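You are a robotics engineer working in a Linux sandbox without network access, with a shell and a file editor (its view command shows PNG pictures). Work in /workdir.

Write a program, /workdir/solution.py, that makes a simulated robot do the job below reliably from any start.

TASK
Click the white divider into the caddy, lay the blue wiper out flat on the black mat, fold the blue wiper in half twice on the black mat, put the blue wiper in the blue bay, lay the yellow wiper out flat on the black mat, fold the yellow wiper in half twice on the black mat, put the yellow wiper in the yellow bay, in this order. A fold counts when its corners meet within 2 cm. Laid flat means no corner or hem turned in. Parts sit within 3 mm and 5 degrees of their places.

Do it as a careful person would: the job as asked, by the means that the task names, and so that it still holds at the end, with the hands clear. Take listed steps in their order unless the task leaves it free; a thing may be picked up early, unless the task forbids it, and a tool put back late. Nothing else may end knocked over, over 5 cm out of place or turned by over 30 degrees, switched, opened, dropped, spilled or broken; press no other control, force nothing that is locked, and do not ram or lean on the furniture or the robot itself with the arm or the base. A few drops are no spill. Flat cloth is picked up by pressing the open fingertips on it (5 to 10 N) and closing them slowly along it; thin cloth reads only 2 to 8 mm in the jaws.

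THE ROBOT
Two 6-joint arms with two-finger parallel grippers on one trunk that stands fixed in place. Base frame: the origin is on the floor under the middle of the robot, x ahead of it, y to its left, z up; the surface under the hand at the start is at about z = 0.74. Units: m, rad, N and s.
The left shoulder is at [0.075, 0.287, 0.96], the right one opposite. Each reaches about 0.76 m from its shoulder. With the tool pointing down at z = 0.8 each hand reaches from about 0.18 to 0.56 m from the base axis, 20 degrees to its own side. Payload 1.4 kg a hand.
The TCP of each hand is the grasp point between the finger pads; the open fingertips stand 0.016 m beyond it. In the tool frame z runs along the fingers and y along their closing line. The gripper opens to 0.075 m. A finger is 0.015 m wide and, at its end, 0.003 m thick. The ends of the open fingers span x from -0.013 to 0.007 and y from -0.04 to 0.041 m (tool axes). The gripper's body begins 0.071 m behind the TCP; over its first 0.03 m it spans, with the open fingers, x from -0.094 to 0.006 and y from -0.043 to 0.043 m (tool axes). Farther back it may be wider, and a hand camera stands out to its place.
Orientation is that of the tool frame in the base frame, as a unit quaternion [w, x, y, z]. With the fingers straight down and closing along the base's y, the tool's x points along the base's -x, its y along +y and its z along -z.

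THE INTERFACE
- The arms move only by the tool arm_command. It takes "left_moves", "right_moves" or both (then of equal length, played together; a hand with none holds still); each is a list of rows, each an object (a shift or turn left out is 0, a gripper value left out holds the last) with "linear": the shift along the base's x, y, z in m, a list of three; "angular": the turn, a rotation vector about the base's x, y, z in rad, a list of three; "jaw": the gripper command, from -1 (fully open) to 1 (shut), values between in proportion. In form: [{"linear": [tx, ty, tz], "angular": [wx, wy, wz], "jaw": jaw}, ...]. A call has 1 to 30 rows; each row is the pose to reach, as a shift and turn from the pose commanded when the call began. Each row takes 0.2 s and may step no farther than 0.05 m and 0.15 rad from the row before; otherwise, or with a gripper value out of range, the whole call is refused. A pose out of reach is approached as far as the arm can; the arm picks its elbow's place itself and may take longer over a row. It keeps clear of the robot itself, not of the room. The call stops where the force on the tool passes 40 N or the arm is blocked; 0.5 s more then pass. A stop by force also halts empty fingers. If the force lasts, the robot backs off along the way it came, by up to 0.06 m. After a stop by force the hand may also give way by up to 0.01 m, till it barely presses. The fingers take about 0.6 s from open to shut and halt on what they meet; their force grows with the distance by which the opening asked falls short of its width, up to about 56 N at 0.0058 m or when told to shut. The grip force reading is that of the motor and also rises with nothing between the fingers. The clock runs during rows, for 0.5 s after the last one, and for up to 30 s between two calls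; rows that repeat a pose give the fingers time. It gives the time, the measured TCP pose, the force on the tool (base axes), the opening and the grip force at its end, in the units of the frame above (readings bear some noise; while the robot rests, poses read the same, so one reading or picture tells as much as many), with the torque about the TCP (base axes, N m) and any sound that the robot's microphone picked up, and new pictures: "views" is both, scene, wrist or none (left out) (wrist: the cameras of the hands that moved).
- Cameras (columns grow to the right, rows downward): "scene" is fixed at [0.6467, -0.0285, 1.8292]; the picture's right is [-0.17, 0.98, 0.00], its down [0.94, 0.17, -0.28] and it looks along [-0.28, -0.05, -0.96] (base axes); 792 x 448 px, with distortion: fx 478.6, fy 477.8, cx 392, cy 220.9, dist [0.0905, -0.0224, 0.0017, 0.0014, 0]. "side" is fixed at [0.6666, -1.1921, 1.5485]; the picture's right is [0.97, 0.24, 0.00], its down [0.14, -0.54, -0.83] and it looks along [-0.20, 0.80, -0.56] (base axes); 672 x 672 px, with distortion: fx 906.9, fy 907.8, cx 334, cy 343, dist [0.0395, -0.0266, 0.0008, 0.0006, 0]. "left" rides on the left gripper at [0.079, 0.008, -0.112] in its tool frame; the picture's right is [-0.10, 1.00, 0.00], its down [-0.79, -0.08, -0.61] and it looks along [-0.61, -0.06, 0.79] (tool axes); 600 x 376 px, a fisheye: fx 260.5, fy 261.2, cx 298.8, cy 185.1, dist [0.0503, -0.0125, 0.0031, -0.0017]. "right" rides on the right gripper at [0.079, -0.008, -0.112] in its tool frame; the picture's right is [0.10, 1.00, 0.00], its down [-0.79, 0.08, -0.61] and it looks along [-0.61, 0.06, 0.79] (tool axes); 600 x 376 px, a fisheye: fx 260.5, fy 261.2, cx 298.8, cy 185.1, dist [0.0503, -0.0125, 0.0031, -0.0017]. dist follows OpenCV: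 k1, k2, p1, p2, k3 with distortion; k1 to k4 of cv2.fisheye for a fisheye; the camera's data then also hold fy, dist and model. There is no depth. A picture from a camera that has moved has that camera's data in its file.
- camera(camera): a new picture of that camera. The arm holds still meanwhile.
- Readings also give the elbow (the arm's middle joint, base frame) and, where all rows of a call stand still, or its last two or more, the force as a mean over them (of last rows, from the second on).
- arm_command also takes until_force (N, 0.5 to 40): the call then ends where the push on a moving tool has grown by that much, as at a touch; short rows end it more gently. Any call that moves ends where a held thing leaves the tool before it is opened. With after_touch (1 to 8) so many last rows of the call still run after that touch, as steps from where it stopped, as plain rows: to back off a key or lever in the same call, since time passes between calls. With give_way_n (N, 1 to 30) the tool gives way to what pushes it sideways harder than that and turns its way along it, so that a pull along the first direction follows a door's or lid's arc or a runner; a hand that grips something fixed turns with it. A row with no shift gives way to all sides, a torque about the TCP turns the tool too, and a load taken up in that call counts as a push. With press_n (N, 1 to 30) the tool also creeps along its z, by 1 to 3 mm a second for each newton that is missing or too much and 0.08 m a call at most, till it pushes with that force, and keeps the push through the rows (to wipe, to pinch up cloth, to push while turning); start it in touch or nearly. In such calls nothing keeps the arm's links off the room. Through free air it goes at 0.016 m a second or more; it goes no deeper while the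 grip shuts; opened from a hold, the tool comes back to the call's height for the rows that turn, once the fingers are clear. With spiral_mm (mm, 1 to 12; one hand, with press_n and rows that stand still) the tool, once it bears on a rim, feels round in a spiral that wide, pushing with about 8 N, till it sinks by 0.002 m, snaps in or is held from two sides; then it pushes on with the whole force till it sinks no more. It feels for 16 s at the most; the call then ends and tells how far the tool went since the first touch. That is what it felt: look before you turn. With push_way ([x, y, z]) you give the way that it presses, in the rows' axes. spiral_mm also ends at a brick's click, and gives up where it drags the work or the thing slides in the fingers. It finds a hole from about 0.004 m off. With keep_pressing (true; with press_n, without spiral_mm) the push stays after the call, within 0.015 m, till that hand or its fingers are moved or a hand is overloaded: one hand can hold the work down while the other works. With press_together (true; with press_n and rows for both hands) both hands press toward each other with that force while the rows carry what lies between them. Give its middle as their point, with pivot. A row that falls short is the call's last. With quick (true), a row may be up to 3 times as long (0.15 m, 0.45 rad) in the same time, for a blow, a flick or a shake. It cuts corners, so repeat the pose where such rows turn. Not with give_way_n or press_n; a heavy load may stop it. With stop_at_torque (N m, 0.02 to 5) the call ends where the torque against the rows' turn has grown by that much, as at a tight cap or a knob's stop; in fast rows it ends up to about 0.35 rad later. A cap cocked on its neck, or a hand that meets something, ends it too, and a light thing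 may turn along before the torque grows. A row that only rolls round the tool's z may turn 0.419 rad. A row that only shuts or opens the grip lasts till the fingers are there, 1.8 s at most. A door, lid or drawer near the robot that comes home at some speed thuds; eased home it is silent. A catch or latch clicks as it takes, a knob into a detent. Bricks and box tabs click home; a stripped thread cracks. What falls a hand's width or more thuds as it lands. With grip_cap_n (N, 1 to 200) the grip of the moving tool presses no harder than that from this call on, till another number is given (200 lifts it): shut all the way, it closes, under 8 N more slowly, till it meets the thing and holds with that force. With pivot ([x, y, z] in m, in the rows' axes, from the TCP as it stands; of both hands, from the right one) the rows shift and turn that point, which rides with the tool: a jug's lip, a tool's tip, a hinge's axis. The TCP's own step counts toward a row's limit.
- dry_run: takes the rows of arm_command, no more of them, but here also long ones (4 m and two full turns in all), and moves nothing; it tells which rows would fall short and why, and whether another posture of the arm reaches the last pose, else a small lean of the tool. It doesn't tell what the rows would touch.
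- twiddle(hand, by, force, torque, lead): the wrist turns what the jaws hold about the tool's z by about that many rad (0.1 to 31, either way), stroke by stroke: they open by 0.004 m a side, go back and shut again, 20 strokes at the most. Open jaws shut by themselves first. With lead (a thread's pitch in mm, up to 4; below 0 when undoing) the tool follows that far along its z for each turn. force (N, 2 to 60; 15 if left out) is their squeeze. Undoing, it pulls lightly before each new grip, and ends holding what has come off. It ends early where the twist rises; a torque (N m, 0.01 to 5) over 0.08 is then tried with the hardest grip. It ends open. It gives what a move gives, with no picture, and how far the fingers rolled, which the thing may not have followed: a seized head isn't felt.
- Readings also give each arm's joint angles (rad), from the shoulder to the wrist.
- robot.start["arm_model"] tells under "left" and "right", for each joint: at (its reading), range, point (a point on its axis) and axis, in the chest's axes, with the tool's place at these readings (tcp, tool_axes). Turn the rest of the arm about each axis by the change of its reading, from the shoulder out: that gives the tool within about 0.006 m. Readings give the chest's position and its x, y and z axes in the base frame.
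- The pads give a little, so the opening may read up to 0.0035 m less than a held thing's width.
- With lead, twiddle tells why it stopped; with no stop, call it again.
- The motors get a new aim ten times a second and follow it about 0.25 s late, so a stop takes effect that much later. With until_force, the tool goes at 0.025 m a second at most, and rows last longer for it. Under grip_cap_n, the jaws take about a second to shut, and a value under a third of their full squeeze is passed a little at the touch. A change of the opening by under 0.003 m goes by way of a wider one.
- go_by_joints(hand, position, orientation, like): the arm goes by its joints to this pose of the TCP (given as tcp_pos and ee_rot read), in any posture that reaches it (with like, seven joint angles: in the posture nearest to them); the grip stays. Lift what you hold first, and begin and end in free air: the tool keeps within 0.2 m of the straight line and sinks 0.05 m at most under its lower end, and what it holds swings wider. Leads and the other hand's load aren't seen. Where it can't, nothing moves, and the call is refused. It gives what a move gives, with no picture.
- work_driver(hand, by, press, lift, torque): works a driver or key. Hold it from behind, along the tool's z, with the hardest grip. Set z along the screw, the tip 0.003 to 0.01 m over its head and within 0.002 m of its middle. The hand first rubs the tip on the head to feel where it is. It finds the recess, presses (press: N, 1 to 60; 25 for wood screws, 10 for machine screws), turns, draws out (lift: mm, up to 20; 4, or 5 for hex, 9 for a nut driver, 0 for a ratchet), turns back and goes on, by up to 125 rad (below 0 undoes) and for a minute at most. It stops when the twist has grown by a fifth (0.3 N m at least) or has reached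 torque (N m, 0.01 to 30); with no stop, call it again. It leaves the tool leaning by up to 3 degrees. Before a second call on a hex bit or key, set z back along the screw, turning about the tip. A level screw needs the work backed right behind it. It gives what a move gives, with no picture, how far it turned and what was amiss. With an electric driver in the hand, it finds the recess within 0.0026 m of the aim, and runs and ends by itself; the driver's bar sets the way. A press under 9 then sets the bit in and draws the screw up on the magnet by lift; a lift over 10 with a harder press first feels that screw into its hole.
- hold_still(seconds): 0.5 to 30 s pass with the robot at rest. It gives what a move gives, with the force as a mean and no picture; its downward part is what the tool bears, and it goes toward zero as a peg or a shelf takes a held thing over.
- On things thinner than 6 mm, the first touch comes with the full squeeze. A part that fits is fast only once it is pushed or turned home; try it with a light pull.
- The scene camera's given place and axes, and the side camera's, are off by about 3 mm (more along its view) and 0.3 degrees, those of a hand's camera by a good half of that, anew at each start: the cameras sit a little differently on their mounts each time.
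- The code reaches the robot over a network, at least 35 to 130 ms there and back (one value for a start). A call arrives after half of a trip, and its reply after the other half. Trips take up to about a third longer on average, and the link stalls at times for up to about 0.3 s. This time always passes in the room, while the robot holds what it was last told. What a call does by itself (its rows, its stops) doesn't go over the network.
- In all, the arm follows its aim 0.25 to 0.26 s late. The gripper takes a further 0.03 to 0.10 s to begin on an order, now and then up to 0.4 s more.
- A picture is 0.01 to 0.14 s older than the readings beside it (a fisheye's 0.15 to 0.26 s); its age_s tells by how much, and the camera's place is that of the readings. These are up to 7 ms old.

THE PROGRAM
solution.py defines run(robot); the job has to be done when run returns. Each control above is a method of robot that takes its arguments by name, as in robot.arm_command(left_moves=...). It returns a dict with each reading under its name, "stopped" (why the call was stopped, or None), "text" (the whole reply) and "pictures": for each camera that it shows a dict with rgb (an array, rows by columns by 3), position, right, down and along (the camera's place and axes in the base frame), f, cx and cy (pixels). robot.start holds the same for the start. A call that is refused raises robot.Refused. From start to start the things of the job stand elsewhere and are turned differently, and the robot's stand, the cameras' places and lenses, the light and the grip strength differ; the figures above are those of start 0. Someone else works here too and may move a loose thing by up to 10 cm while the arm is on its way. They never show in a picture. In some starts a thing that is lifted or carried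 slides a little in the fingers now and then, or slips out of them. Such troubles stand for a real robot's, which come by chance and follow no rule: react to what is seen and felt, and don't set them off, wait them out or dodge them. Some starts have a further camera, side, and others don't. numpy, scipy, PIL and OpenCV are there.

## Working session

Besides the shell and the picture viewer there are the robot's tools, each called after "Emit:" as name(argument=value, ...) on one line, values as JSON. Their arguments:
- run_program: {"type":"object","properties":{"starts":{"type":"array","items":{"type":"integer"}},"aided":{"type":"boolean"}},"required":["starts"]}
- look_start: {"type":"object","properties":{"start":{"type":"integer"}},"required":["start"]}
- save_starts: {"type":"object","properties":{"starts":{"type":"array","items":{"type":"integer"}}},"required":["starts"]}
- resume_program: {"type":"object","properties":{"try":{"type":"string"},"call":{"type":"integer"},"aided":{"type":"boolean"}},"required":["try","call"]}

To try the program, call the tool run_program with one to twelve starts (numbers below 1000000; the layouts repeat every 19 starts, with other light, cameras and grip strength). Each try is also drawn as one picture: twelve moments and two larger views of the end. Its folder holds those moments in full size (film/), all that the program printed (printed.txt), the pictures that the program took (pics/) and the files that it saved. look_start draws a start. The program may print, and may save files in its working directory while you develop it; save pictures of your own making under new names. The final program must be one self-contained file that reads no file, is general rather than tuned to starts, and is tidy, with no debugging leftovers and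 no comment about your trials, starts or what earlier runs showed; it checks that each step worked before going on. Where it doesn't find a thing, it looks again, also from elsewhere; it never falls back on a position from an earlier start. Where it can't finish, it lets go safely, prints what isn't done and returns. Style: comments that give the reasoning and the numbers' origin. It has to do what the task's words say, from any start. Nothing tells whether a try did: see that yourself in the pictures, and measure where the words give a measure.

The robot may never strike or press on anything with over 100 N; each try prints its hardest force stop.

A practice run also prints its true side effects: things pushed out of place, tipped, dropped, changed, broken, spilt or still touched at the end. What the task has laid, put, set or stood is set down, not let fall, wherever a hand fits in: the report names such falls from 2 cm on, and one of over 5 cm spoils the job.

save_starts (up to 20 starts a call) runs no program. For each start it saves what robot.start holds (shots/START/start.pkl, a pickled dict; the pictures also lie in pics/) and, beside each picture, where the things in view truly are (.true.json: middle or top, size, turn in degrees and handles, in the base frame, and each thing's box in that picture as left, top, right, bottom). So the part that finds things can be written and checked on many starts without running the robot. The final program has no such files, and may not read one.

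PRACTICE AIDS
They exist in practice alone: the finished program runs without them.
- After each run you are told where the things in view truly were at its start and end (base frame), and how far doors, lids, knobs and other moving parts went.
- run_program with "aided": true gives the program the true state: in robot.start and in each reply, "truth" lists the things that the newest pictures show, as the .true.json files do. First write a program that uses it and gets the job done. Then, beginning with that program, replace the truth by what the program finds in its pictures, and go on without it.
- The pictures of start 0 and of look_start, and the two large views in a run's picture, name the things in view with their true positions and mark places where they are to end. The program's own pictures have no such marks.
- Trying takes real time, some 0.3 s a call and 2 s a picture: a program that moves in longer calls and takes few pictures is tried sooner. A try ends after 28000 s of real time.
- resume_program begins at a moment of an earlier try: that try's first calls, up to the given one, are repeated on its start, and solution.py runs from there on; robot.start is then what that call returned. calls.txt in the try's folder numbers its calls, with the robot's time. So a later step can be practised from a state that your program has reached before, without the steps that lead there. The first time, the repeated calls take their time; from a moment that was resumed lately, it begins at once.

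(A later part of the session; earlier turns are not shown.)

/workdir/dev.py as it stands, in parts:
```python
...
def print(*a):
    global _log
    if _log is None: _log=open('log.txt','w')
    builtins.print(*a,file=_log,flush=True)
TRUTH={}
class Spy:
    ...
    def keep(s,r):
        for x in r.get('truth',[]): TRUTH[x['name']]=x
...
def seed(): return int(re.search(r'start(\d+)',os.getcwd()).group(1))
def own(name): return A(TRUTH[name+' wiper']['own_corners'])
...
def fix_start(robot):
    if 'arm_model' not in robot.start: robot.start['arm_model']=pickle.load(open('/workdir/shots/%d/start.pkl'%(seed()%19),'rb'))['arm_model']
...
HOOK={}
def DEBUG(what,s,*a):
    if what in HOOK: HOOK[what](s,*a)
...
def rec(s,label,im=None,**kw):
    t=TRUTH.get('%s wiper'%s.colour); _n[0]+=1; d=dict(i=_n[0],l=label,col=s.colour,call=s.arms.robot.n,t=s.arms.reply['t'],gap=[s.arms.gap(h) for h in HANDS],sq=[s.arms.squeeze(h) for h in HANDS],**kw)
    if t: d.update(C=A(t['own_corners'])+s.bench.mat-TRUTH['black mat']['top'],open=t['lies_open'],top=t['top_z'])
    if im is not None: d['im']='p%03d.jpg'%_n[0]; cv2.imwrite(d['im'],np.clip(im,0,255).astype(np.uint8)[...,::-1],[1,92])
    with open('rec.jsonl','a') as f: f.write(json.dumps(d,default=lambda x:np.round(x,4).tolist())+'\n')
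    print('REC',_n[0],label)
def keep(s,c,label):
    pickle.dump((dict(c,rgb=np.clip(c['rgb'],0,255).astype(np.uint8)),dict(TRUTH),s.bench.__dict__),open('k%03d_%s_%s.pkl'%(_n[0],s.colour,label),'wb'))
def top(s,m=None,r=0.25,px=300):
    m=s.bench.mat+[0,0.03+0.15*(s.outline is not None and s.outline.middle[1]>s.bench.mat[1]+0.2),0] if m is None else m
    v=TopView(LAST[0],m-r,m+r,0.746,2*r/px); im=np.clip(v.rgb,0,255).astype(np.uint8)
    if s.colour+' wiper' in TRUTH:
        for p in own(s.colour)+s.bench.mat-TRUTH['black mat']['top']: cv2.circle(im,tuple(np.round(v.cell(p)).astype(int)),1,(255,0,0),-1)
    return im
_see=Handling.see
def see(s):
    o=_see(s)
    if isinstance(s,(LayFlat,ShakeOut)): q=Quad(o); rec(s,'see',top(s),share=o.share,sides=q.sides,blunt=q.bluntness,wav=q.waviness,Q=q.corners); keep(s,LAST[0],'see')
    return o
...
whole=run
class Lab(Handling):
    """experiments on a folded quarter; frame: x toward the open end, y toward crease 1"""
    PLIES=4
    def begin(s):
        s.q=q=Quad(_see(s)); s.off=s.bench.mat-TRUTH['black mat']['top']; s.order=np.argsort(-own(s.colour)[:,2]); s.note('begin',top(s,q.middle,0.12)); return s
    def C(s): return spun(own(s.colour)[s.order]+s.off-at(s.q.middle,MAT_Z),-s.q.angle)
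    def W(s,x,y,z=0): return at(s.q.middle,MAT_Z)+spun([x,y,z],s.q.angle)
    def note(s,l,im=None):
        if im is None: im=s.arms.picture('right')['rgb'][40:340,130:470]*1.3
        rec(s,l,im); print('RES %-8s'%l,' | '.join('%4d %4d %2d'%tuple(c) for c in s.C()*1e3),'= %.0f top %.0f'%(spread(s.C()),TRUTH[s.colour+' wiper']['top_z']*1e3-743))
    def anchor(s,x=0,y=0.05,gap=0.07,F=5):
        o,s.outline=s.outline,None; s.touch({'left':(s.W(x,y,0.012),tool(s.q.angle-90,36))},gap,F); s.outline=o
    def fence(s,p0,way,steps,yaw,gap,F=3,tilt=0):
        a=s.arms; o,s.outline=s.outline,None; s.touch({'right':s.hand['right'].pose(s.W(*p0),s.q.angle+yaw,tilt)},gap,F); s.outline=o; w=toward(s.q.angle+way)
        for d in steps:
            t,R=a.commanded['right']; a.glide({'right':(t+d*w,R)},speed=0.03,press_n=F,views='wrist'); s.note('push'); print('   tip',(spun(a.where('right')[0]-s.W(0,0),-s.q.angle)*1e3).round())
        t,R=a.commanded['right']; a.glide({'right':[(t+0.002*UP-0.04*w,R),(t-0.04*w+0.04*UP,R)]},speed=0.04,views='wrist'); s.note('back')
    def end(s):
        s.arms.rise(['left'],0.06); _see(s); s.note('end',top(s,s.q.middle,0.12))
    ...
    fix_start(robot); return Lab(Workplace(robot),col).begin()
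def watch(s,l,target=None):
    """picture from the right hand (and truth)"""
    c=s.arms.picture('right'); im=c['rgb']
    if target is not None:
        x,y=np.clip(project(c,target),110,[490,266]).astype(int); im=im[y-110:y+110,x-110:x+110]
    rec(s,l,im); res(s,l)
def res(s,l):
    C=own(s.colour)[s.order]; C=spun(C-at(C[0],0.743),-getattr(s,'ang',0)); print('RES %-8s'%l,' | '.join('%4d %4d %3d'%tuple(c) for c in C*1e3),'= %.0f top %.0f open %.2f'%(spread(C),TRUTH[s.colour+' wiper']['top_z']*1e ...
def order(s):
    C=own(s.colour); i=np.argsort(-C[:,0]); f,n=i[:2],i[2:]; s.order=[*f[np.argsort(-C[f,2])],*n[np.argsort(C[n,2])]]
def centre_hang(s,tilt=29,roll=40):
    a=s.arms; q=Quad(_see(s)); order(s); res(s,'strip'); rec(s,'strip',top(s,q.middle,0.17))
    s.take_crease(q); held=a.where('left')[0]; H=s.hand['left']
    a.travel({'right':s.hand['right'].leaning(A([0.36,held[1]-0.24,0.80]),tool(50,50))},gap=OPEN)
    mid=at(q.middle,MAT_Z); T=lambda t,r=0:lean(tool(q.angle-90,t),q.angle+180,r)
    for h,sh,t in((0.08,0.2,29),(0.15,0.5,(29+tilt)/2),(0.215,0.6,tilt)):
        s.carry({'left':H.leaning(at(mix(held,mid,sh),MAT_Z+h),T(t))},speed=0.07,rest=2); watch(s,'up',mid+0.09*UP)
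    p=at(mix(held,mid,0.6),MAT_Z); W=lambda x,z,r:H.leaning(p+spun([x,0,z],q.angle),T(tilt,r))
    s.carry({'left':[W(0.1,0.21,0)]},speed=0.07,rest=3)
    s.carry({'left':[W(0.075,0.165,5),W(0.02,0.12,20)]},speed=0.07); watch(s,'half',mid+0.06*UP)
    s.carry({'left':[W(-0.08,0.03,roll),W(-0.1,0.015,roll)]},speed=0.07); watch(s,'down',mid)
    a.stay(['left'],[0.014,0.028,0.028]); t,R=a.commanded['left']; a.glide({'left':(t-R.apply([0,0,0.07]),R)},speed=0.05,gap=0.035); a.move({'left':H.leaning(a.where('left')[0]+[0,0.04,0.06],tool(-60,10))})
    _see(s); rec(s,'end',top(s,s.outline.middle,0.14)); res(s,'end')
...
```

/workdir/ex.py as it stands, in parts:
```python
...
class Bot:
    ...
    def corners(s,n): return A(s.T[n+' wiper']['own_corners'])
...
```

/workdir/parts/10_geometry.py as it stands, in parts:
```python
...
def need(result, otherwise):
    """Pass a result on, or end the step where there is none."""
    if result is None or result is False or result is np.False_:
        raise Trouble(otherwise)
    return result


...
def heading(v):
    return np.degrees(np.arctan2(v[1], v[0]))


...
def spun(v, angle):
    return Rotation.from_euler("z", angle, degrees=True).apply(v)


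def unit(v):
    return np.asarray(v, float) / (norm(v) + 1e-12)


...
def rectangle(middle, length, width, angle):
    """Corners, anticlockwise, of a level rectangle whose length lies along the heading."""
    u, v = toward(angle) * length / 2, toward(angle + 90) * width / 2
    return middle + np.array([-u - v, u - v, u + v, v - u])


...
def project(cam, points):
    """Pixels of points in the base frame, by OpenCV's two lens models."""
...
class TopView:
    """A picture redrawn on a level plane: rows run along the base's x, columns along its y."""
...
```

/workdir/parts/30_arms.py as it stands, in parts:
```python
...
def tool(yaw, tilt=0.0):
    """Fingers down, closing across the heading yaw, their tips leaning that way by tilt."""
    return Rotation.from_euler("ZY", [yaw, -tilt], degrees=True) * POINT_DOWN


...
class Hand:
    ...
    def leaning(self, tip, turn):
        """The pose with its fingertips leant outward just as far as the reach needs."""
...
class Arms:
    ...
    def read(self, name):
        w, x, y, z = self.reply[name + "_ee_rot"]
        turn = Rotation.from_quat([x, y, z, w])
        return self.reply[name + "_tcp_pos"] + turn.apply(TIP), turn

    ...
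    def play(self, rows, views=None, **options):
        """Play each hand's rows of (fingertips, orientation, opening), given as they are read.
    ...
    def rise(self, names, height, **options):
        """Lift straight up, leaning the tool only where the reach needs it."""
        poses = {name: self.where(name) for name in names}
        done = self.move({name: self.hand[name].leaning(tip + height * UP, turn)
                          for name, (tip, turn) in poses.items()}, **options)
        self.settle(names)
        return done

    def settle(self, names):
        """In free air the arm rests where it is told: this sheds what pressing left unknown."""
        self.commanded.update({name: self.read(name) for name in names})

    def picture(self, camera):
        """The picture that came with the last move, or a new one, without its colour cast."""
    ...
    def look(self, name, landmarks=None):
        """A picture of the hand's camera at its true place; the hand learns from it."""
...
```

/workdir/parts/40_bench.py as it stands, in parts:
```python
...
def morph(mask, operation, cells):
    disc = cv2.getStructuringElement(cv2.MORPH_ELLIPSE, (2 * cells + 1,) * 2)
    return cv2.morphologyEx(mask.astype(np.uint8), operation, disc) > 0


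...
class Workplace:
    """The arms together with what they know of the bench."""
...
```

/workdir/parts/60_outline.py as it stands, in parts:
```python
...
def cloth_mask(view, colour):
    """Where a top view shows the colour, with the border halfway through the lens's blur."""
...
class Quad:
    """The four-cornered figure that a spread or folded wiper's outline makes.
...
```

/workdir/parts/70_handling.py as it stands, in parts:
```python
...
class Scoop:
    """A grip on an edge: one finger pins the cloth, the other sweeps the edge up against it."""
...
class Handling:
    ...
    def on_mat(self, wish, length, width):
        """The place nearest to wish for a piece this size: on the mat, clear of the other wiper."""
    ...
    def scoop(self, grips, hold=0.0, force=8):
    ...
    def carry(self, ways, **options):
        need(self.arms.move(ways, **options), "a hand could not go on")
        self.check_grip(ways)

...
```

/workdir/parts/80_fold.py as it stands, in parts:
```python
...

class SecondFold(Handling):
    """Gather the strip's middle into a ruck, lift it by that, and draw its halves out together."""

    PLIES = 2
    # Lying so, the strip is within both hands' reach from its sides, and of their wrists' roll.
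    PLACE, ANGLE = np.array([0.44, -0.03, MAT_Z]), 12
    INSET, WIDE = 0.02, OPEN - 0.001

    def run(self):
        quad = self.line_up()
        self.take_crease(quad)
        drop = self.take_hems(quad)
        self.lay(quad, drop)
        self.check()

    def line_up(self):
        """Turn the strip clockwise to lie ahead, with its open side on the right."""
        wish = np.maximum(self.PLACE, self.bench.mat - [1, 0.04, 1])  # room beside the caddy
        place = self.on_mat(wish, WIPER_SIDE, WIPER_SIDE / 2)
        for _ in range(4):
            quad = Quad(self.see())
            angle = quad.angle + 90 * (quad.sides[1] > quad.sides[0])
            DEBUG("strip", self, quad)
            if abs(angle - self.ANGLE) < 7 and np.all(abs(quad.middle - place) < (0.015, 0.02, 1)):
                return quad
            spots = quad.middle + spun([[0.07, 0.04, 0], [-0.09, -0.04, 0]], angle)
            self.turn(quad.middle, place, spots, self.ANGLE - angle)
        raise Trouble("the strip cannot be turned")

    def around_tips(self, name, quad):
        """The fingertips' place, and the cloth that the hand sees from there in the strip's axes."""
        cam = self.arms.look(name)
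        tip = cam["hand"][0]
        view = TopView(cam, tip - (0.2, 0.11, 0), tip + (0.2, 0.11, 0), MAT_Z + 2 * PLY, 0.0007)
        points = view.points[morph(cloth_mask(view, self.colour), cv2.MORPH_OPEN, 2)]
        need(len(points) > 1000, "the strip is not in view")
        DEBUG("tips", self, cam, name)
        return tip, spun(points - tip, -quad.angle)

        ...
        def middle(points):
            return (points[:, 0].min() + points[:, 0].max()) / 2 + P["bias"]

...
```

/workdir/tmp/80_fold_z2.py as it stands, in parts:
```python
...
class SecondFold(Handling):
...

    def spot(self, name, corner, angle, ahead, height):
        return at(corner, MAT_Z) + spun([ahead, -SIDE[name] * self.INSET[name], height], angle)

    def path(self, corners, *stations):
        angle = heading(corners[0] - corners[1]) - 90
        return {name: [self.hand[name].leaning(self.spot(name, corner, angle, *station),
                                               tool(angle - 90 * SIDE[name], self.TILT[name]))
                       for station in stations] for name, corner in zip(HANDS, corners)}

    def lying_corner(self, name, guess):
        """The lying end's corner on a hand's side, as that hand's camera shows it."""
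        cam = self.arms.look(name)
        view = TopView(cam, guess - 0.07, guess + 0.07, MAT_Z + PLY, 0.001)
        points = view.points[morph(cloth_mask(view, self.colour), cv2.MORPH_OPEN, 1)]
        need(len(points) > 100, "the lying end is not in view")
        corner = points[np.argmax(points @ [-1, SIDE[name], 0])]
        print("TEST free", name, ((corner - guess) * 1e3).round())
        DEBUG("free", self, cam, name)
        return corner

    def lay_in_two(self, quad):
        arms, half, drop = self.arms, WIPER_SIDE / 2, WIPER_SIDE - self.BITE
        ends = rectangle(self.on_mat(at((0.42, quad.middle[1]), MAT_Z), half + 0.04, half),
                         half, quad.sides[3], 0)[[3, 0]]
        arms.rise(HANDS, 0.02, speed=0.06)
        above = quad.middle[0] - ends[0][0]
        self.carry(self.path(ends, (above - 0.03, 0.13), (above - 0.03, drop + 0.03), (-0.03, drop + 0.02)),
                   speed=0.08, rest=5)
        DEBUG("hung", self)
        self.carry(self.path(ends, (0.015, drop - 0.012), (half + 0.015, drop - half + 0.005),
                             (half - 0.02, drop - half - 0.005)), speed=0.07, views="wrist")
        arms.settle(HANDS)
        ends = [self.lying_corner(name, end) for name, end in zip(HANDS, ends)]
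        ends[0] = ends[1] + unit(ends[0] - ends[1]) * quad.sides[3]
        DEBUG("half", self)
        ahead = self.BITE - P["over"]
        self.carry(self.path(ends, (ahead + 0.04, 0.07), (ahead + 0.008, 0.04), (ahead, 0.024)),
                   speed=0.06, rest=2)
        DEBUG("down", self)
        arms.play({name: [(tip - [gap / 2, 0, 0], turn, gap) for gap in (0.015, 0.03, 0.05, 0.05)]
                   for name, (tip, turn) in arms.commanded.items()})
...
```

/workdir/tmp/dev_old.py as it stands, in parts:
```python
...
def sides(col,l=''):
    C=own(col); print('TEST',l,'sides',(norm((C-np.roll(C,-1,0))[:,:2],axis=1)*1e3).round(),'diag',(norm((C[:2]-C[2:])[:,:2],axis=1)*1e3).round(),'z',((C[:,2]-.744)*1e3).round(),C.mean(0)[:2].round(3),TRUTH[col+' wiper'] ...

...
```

View /workdir/tmp/a.png

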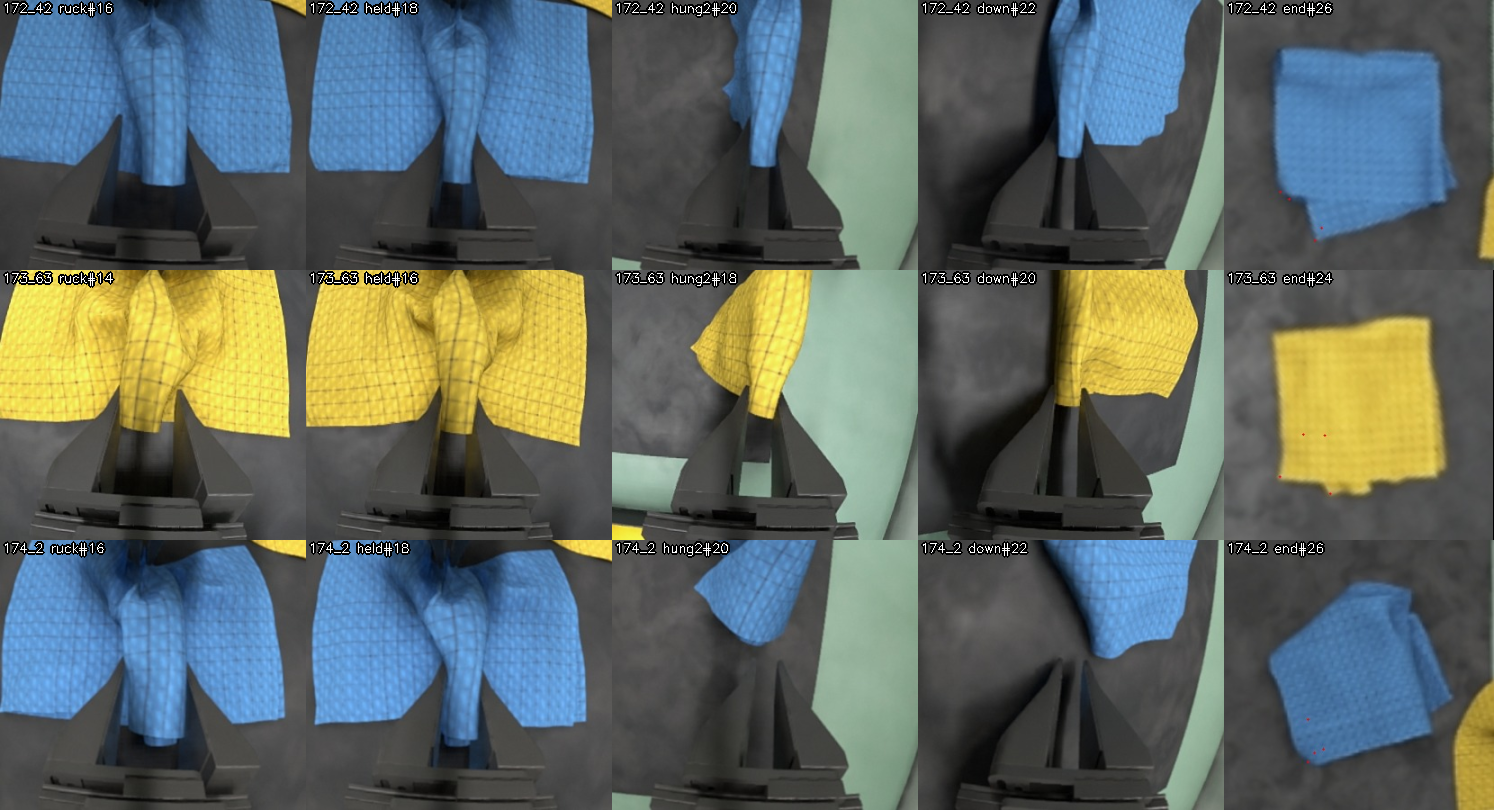

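```bash
cd /workdir && cp parts/80_fold.py tmp/80_fold_leftfirst.py && python3 - <<'EOF'
s=open('/workdir/parts/80_fold.py').read()
a=s.index('class SecondFold'); b=s.index('    def line_up'); c=s.index('    def around_tips')
new=s[:a]+'''class SecondFold(Handling):
    """Hang the strip from one end, lay its lower half down, and come back with the upper half.

    So the held end stays the same side up, and the hands can see the corners that they aim for.
    """

    PLIES = 2
    PLACE, ANGLE = np.array([0.44, -0.03, MAT_Z]), 0  # here both hands reach all of it
    WIDE = 0.072
    # The grippers' bodies stick out toward each other: their tilts must add up to 50 degrees.
    TILT = {"left": 38, "right": 15}
    INSET = {"left": MARGIN, "right": 0.024}

    def run(self):
        quad = self.line_up()
        self.take(quad)
        self.lay(quad)
        self.check()

'''+s[b:c]+'''    def spot(self, name, corner, angle, ahead, height):
        return at(corner, MAT_Z) + spun([ahead, -SIDE[name] * self.INSET[name], height], angle)

    def path(self, corners, *stations):
        angle = heading(corners[0] - corners[1]) - 90
        return {name: [self.hand[name].leaning(self.spot(name, corner, angle, *station),
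                                               tool(angle - 90 * SIDE[name], self.TILT[name]))
                       for station in stations] for name, corner in zip(HANDS, corners)}

    def take(self, quad):
        self.scoop({name: Scoop(self.spot(name, corner, quad.angle, P["bite"], PLY), quad.angle + 180,
                                quad.angle - 90 * SIDE[name], self.TILT[name], P["bite"])
                    for name, corner in zip(HANDS, quad.corners[[3, 0]])}, force=P["F"])
        DEBUG("held", self, quad)

    def lying_corner(self, name, guess):
        """The lying end's corner on a hand's side, as that hand's camera shows it."""
        cam = self.arms.look(name)
        view = TopView(cam, guess - 0.07, guess + (0.04, 0.07, 0), MAT_Z + PLY, 0.001)
        points = view.points[morph(cloth_mask(view, self.colour), cv2.MORPH_OPEN, 1)]
        need(len(points) > 100, "the lying end is not in view")
        corner = points[np.argmax(points @ [-1, SIDE[name], 0])]
        print("TEST free", name, ((corner - guess) * 1e3).round())
        DEBUG("free", self, cam, name, corner)
        return corner

    def lay(self, quad):
        arms, half, drop = self.arms, WIPER_SIDE / 2, WIPER_SIDE - P["bite"]
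        ends = rectangle(self.on_mat(at((0.42, quad.middle[1]), MAT_Z), half + 0.1, half),
                         half, quad.sides[3], 0)[[3, 0]]
        arms.rise(HANDS, 0.02, speed=0.06)
        above = quad.middle[0] - ends[0][0]
        self.carry(self.path(ends, (above - 0.03, 0.13), (above - 0.03, drop + 0.03), (-0.06, drop + 0.025)),
                   speed=0.08, rest=5)
        DEBUG("hung", self)
        self.carry(self.path(ends, (-0.02, drop - 0.005), (0.05, drop - 0.035), (half + 0.015, drop - half + 0.015),
                             (half - 0.02, drop - half + 0.005)), speed=0.07, views="wrist")
        arms.settle(HANDS)
        ends = [self.lying_corner(name, end) for name, end in zip(HANDS, ends)]
        ends[0] = ends[1] + unit(ends[0] - ends[1]) * quad.sides[3]
        ahead = P["bite"] - P["over"]
        self.carry(self.path(ends, (ahead + 0.03, 0.065), (ahead + 0.006, 0.035), (ahead, P["low"])),
                   speed=0.06, rest=2)
        DEBUG("down", self)
        arms.play({name: [(tip - [gap / 2, 0, 0], turn, gap) for gap in (0.015, 0.03, 0.045, 0.06, 0.07, 0.07)]
                   for name, (tip, turn) in arms.commanded.items()})
        DEBUG("open", self)
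        arms.rise(HANDS, HOVER)

    def check(self):
        quad = Quad(self.see())
        DEBUG("fold2", self, quad)
        need(quad.sides.max() < P["most"] and self.outline.share > 0.2, "the corners of the second fold do not meet")


P = dict(F=12, bite=0.056, over=0.008, low=0.012, most=0.158, tries=5)


'''
open('/workdir/parts/80_fold.py','w').write(new)
s=open('/workdir/dev.py').read()
s=s[:s.index('class Lab(')]+s[s.index('def watch('):s.index('def centre_hang')]+'''
def stage(l,h='right'): return lambda s,*a:(rec(s,l,s.arms.picture(h)['rgb'][0:300,130:470]),hasattr(s,'order') and res(s,l))
def free(s,cam,h,c):
    x,y=np.clip(project(cam,c),80,[520,296]).astype(int); im=cam['rgb'].copy(); cv2.circle(im,tuple(project(cam,c).round().astype(int)),1,(255,0,0),-1); rec(s,'free_'+h[0],im[y-80:y+80,x-80:x+80],corner=c); keep(s,cam,'free_'+h[0])
    if h=='right' and hasattr(s,'order'): res(s,'free'); print('RES   seen',((c-own(s.colour)[s.order[0]]-s.bench.mat+TRUTH['black mat']['top'])*1e3).round())
def fold2_bed(robot,**kw):
    fix_start(robot); s=SecondFold(Workplace(robot),kw.pop('col','yellow' if seed()==63 else 'blue')); P.update(kw)
    q=Quad(_see(s)); order(s); res(s,'strip')
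    HOOK.update({l:stage(l) for l in('pressed','held','hung','down','open')},free=free)
    s.take(q); s.lay(q); _see(s); rec(s,'end',top(s,s.outline.middle,0.12)); res(s,'end'); return s
'''
open('/workdir/dev.py','w').write(s)
EOF
cat > solution.py <<'EOF'
import sys; sys.path.insert(0,'/workdir')
from dev import *
@guard
def run(robot): fold2_bed(robot)
EOF
```

```text
(no output)
```

Emit:
resume_program(try="159_start42", call=78, aided=true)

```text
start 42: the program ran to its end; ended at 295 s after 20 calls; force stops 0; side effects: none; picture: runs/175_start42/film.png
truly, at the start (base frame, m): white divider middle [0.428, -0.382, 0.771], turned -3.0 degrees; blue wiper middle [0.319, 0.212, 0.76], its own corners [[0.259, 0.302, 0.741], [0.279, 0.21, 0.741], [0.308, 0.121, 0.741], [0.396, 0.278, 0.743]], 29% lying open; black mat top [0.47, -0.14, 0.743], turned -90.0 degrees; blue bay top [0.356, -0.51, 0.744], turned -90.0 degrees; yellow wiper middle [0.588, 0.162, 0.758], its own corners [[0.612, 0.222, 0.743], [0.636, 0.136, 0.741], [0.6, 0.046, 0.745], [0.488, 0.24, 0.741]], 32% lying open; yellow bay top [0.544, -0.51, 0.744], turned -90.0 degrees; wiper caddy middle [0.45, -0.51, 0.758], turned -90.0 degrees
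truly, at the end (base frame, m): white divider middle [0.45, -0.51, 0.775], turned -90.0 degrees; blue wiper middle [0.392, -0.09, 0.751], its own corners [[0.308, -0.151, 0.744], [0.35, -0.155, 0.749], [0.347, -0.154, 0.75], [0.349, -0.159, 0.755]], 26% lying open; black mat top [0.47, -0.14, 0.743], turned -90.0 degrees; blue bay top [0.356, -0.51, 0.744], turned -90.0 degrees; yellow wiper middle [0.588, 0.162, 0.758], its own corners [[0.612, 0.222, 0.743], [0.636, 0.136, 0.741], [0.6, 0.046, 0.745], [0.488, 0.24, 0.741]], 32% lying open; yellow bay top [0.544, -0.51, 0.744], turned -90.0 degrees; wiper caddy middle [0.45, -0.51, 0.758], turned -90.0 degrees; folded blue t-shirt middle [0.452, 0.751, 0.769], turned -89.0 degrees; folded blue t-shirt middle [0.46, 0.742, 0.749], turned -91.0 degrees
```

Emit:
resume_program(try="158_start63", call=75, aided=true)

```text
start 63: the program ran to its end; ended at 281 s after 20 calls; force stops 0; side effects: none; picture: runs/176_start63/film.png
truly, at the start (base frame, m): white divider middle [0.374, -0.18, 0.771], turned 0.0 degrees; blue wiper middle [0.258, 0.406, 0.758], its own corners [[0.194, 0.498, 0.741], [0.236, 0.398, 0.741], [0.264, 0.302, 0.741], [0.332, 0.482, 0.743]], 32% lying open; black mat top [0.42, 0.06, 0.743], turned -90.0 degrees; blue bay top [0.306, -0.31, 0.744], turned -90.0 degrees; yellow wiper middle [0.522, 0.423, 0.757], its own corners [[0.493, 0.494, 0.741], [0.582, 0.436, 0.741], [0.597, 0.344, 0.741], [0.404, 0.427, 0.741]], 34% lying open; yellow bay top [0.494, -0.31, 0.744], turned -90.0 degrees; wiper caddy middle [0.4, -0.31, 0.758], turned -90.0 degrees
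truly, at the end (base frame, m): white divider middle [0.4, -0.31, 0.775], turned -90.0 degrees; blue wiper middle [0.258, 0.406, 0.758], its own corners [[0.194, 0.498, 0.741], [0.236, 0.398, 0.741], [0.264, 0.302, 0.741], [0.333, 0.481, 0.743]], 32% lying open; black mat top [0.42, 0.06, 0.743], turned -90.0 degrees; blue bay top [0.306, -0.31, 0.744], turned -90.0 degrees; yellow wiper middle [0.39, 0.003, 0.75], its own corners [[0.341, -0.084, 0.744], [0.348, -0.068, 0.764], [0.352, -0.072, 0.748], [0.313, -0.043, 0.744]], 27% lying open; yellow bay top [0.494, -0.31, 0.744], turned -90.0 degrees; wiper caddy middle [0.4, -0.31, 0.758], turned -90.0 degrees
```

Emit:
resume_program(try="160_start2", call=102, aided=true)

```text
start 2: the program ran to its end; ended at 362 s after 21 calls; force stops 0; side effects: none; picture: runs/177_start2/film.png
truly, at the start (base frame, m): white divider middle [0.424, -0.333, 0.771], turned 2.0 degrees; blue wiper middle [0.321, 0.248, 0.762], its own corners [[0.276, 0.338, 0.741], [0.282, 0.236, 0.741], [0.331, 0.142, 0.741], [0.39, 0.315, 0.743]], 30% lying open; black mat top [0.47, -0.09, 0.743], turned -90.0 degrees; blue bay top [0.356, -0.46, 0.744], turned -90.0 degrees; yellow wiper middle [0.576, 0.195, 0.758], its own corners [[0.566, 0.26, 0.741], [0.625, 0.181, 0.741], [0.621, 0.081, 0.744], [0.458, 0.233, 0.741]], 33% lying open; yellow bay top [0.544, -0.46, 0.744], turned -90.0 degrees; wiper caddy middle [0.45, -0.46, 0.758], turned -90.0 degrees
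truly, at the end (base frame, m): white divider middle [0.45, -0.46, 0.775], turned -90.0 degrees; blue wiper middle [0.384, -0.02, 0.749], its own corners [[0.307, -0.079, 0.747], [0.327, -0.072, 0.749], [0.313, -0.075, 0.757], [0.317, -0.085, 0.745]], 25% lying open; black mat top [0.47, -0.09, 0.743], turned -90.0 degrees; blue bay top [0.356, -0.46, 0.744], turned -90.0 degrees; yellow wiper middle [0.576, 0.195, 0.758], its own corners [[0.566, 0.26, 0.741], [0.625, 0.181, 0.741], [0.621, 0.081, 0.744], [0.458, 0.233, 0.741]], 33% lying open; yellow bay top [0.544, -0.46, 0.744], turned -90.0 degrees; wiper caddy middle [0.45, -0.46, 0.758], turned -90.0 degrees; folded blue t-shirt middle [0.452, 0.801, 0.769], turned -89.0 degrees
```

```bash
cd /workdir && ./res 175 176 177; python3 an.py runs 175,176,177 . 220
```

```text
175_start42
RES strip       0    0   3 |   11   -1   1 | -278    6   1 | -273    7   2 = 290 top 12 open 0.51
RES pressed     0    0   3 |   11   -1   1 | -278    6   1 | -273    7   2 = 290 top 12 open 0.51
RES held        0    0   3 |   13   -1   1 | -226    5  12 | -231   21   0 = 246 top 31 open 0.42
RES hung        0    0  30 |   -8   -6   7 |    0    4 259 |   -4   20 248 = 253 top 279 open 0.06
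RES free        0    0  13 |  -40    0   1 |  120   20  99 |  114   36  87 = 190 top 119 open 0.28
RES   seen [-42.   1. -11.]
RES down        0    0  13 |  -40    5   1 |   15    1  21 |   11   16   9 = 60 top 40 open 0.25
RES open        0    0  11 |  -39    8   1 |   -1    4   7 |    3    4   6 = 43 top 33 open 0.26
RES end         0    0  12 |  -40    8   1 |   -2    5   7 |    1    4   6 = 43 top 33 open 0.26
176_start63
RES strip       0    0   7 |   -2    4   4 | -288   13   1 | -283   13   3 = 288 top 12 open 0.51
RES pressed     0    0   7 |   -2    4   4 | -288   13   1 | -283   13   3 = 288 top 12 open 0.51
RES held        0    0   8 |   -2    4   4 | -229   19  14 | -226   20  33 = 231 top 33 open 0.41
RES hung        0    0  25 |  -18   33   7 |  -14   30 265 |  -11   32 283 = 276 top 283 open 0.06
RES free        0    0   1 |  -25   42   1 |  130   29 101 |  134   32 121 = 200 top 121 open 0.32
RES   seen [-0.  2.  1.]
RES down        0    0   1 |  -26   41   1 |   45   15  22 |   47   19  41 = 87 top 41 open 0.27
RES open        0    0   1 |  -28   41   1 |   10   12   5 |    6   17  21 = 50 top 30 open 0.27
RES end         0    0   1 |  -28   41   1 |   10   12   5 |    6   16  21 = 50 top 30 open 0.27
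177_start2
RES strip       0    0   2 |    6    3   1 | -279    8   1 | -284    7   6 = 290 top 10 open 0.50
RES pressed     0    0   2 |    6    3   1 | -279    8   1 | -283    7   6 = 289 top 10 open 0.50
RES held        0    0   2 |    6    2   1 | -236   13   3 | -236   11  14 = 243 top 30 open 0.42
RES hung        0    0  13 |   -5    4   7 |   -2  -11 256 |   -2  -12 265 = 260 top 282 open 0.05
RES free        0    0   3 |  -10    7   4 |  154  -16  86 |  153  -17  96 = 190 top 115 open 0.31
RES   seen [-13.  11.  -1.]
RES down        0    0   2 |  -10    7   3 |   37   12  12 |   36   11  22 = 51 top 38 open 0.25
RES open        0    0   2 |  -11    6   4 |   10   13   5 |   -5   10  13 = 22 top 30 open 0.25
RES end         0    0   2 |  -10    6   4 |   10   13   6 |   -4   10  14 = 21 top 30 open 0.25
23:29:11
23:29:11
```

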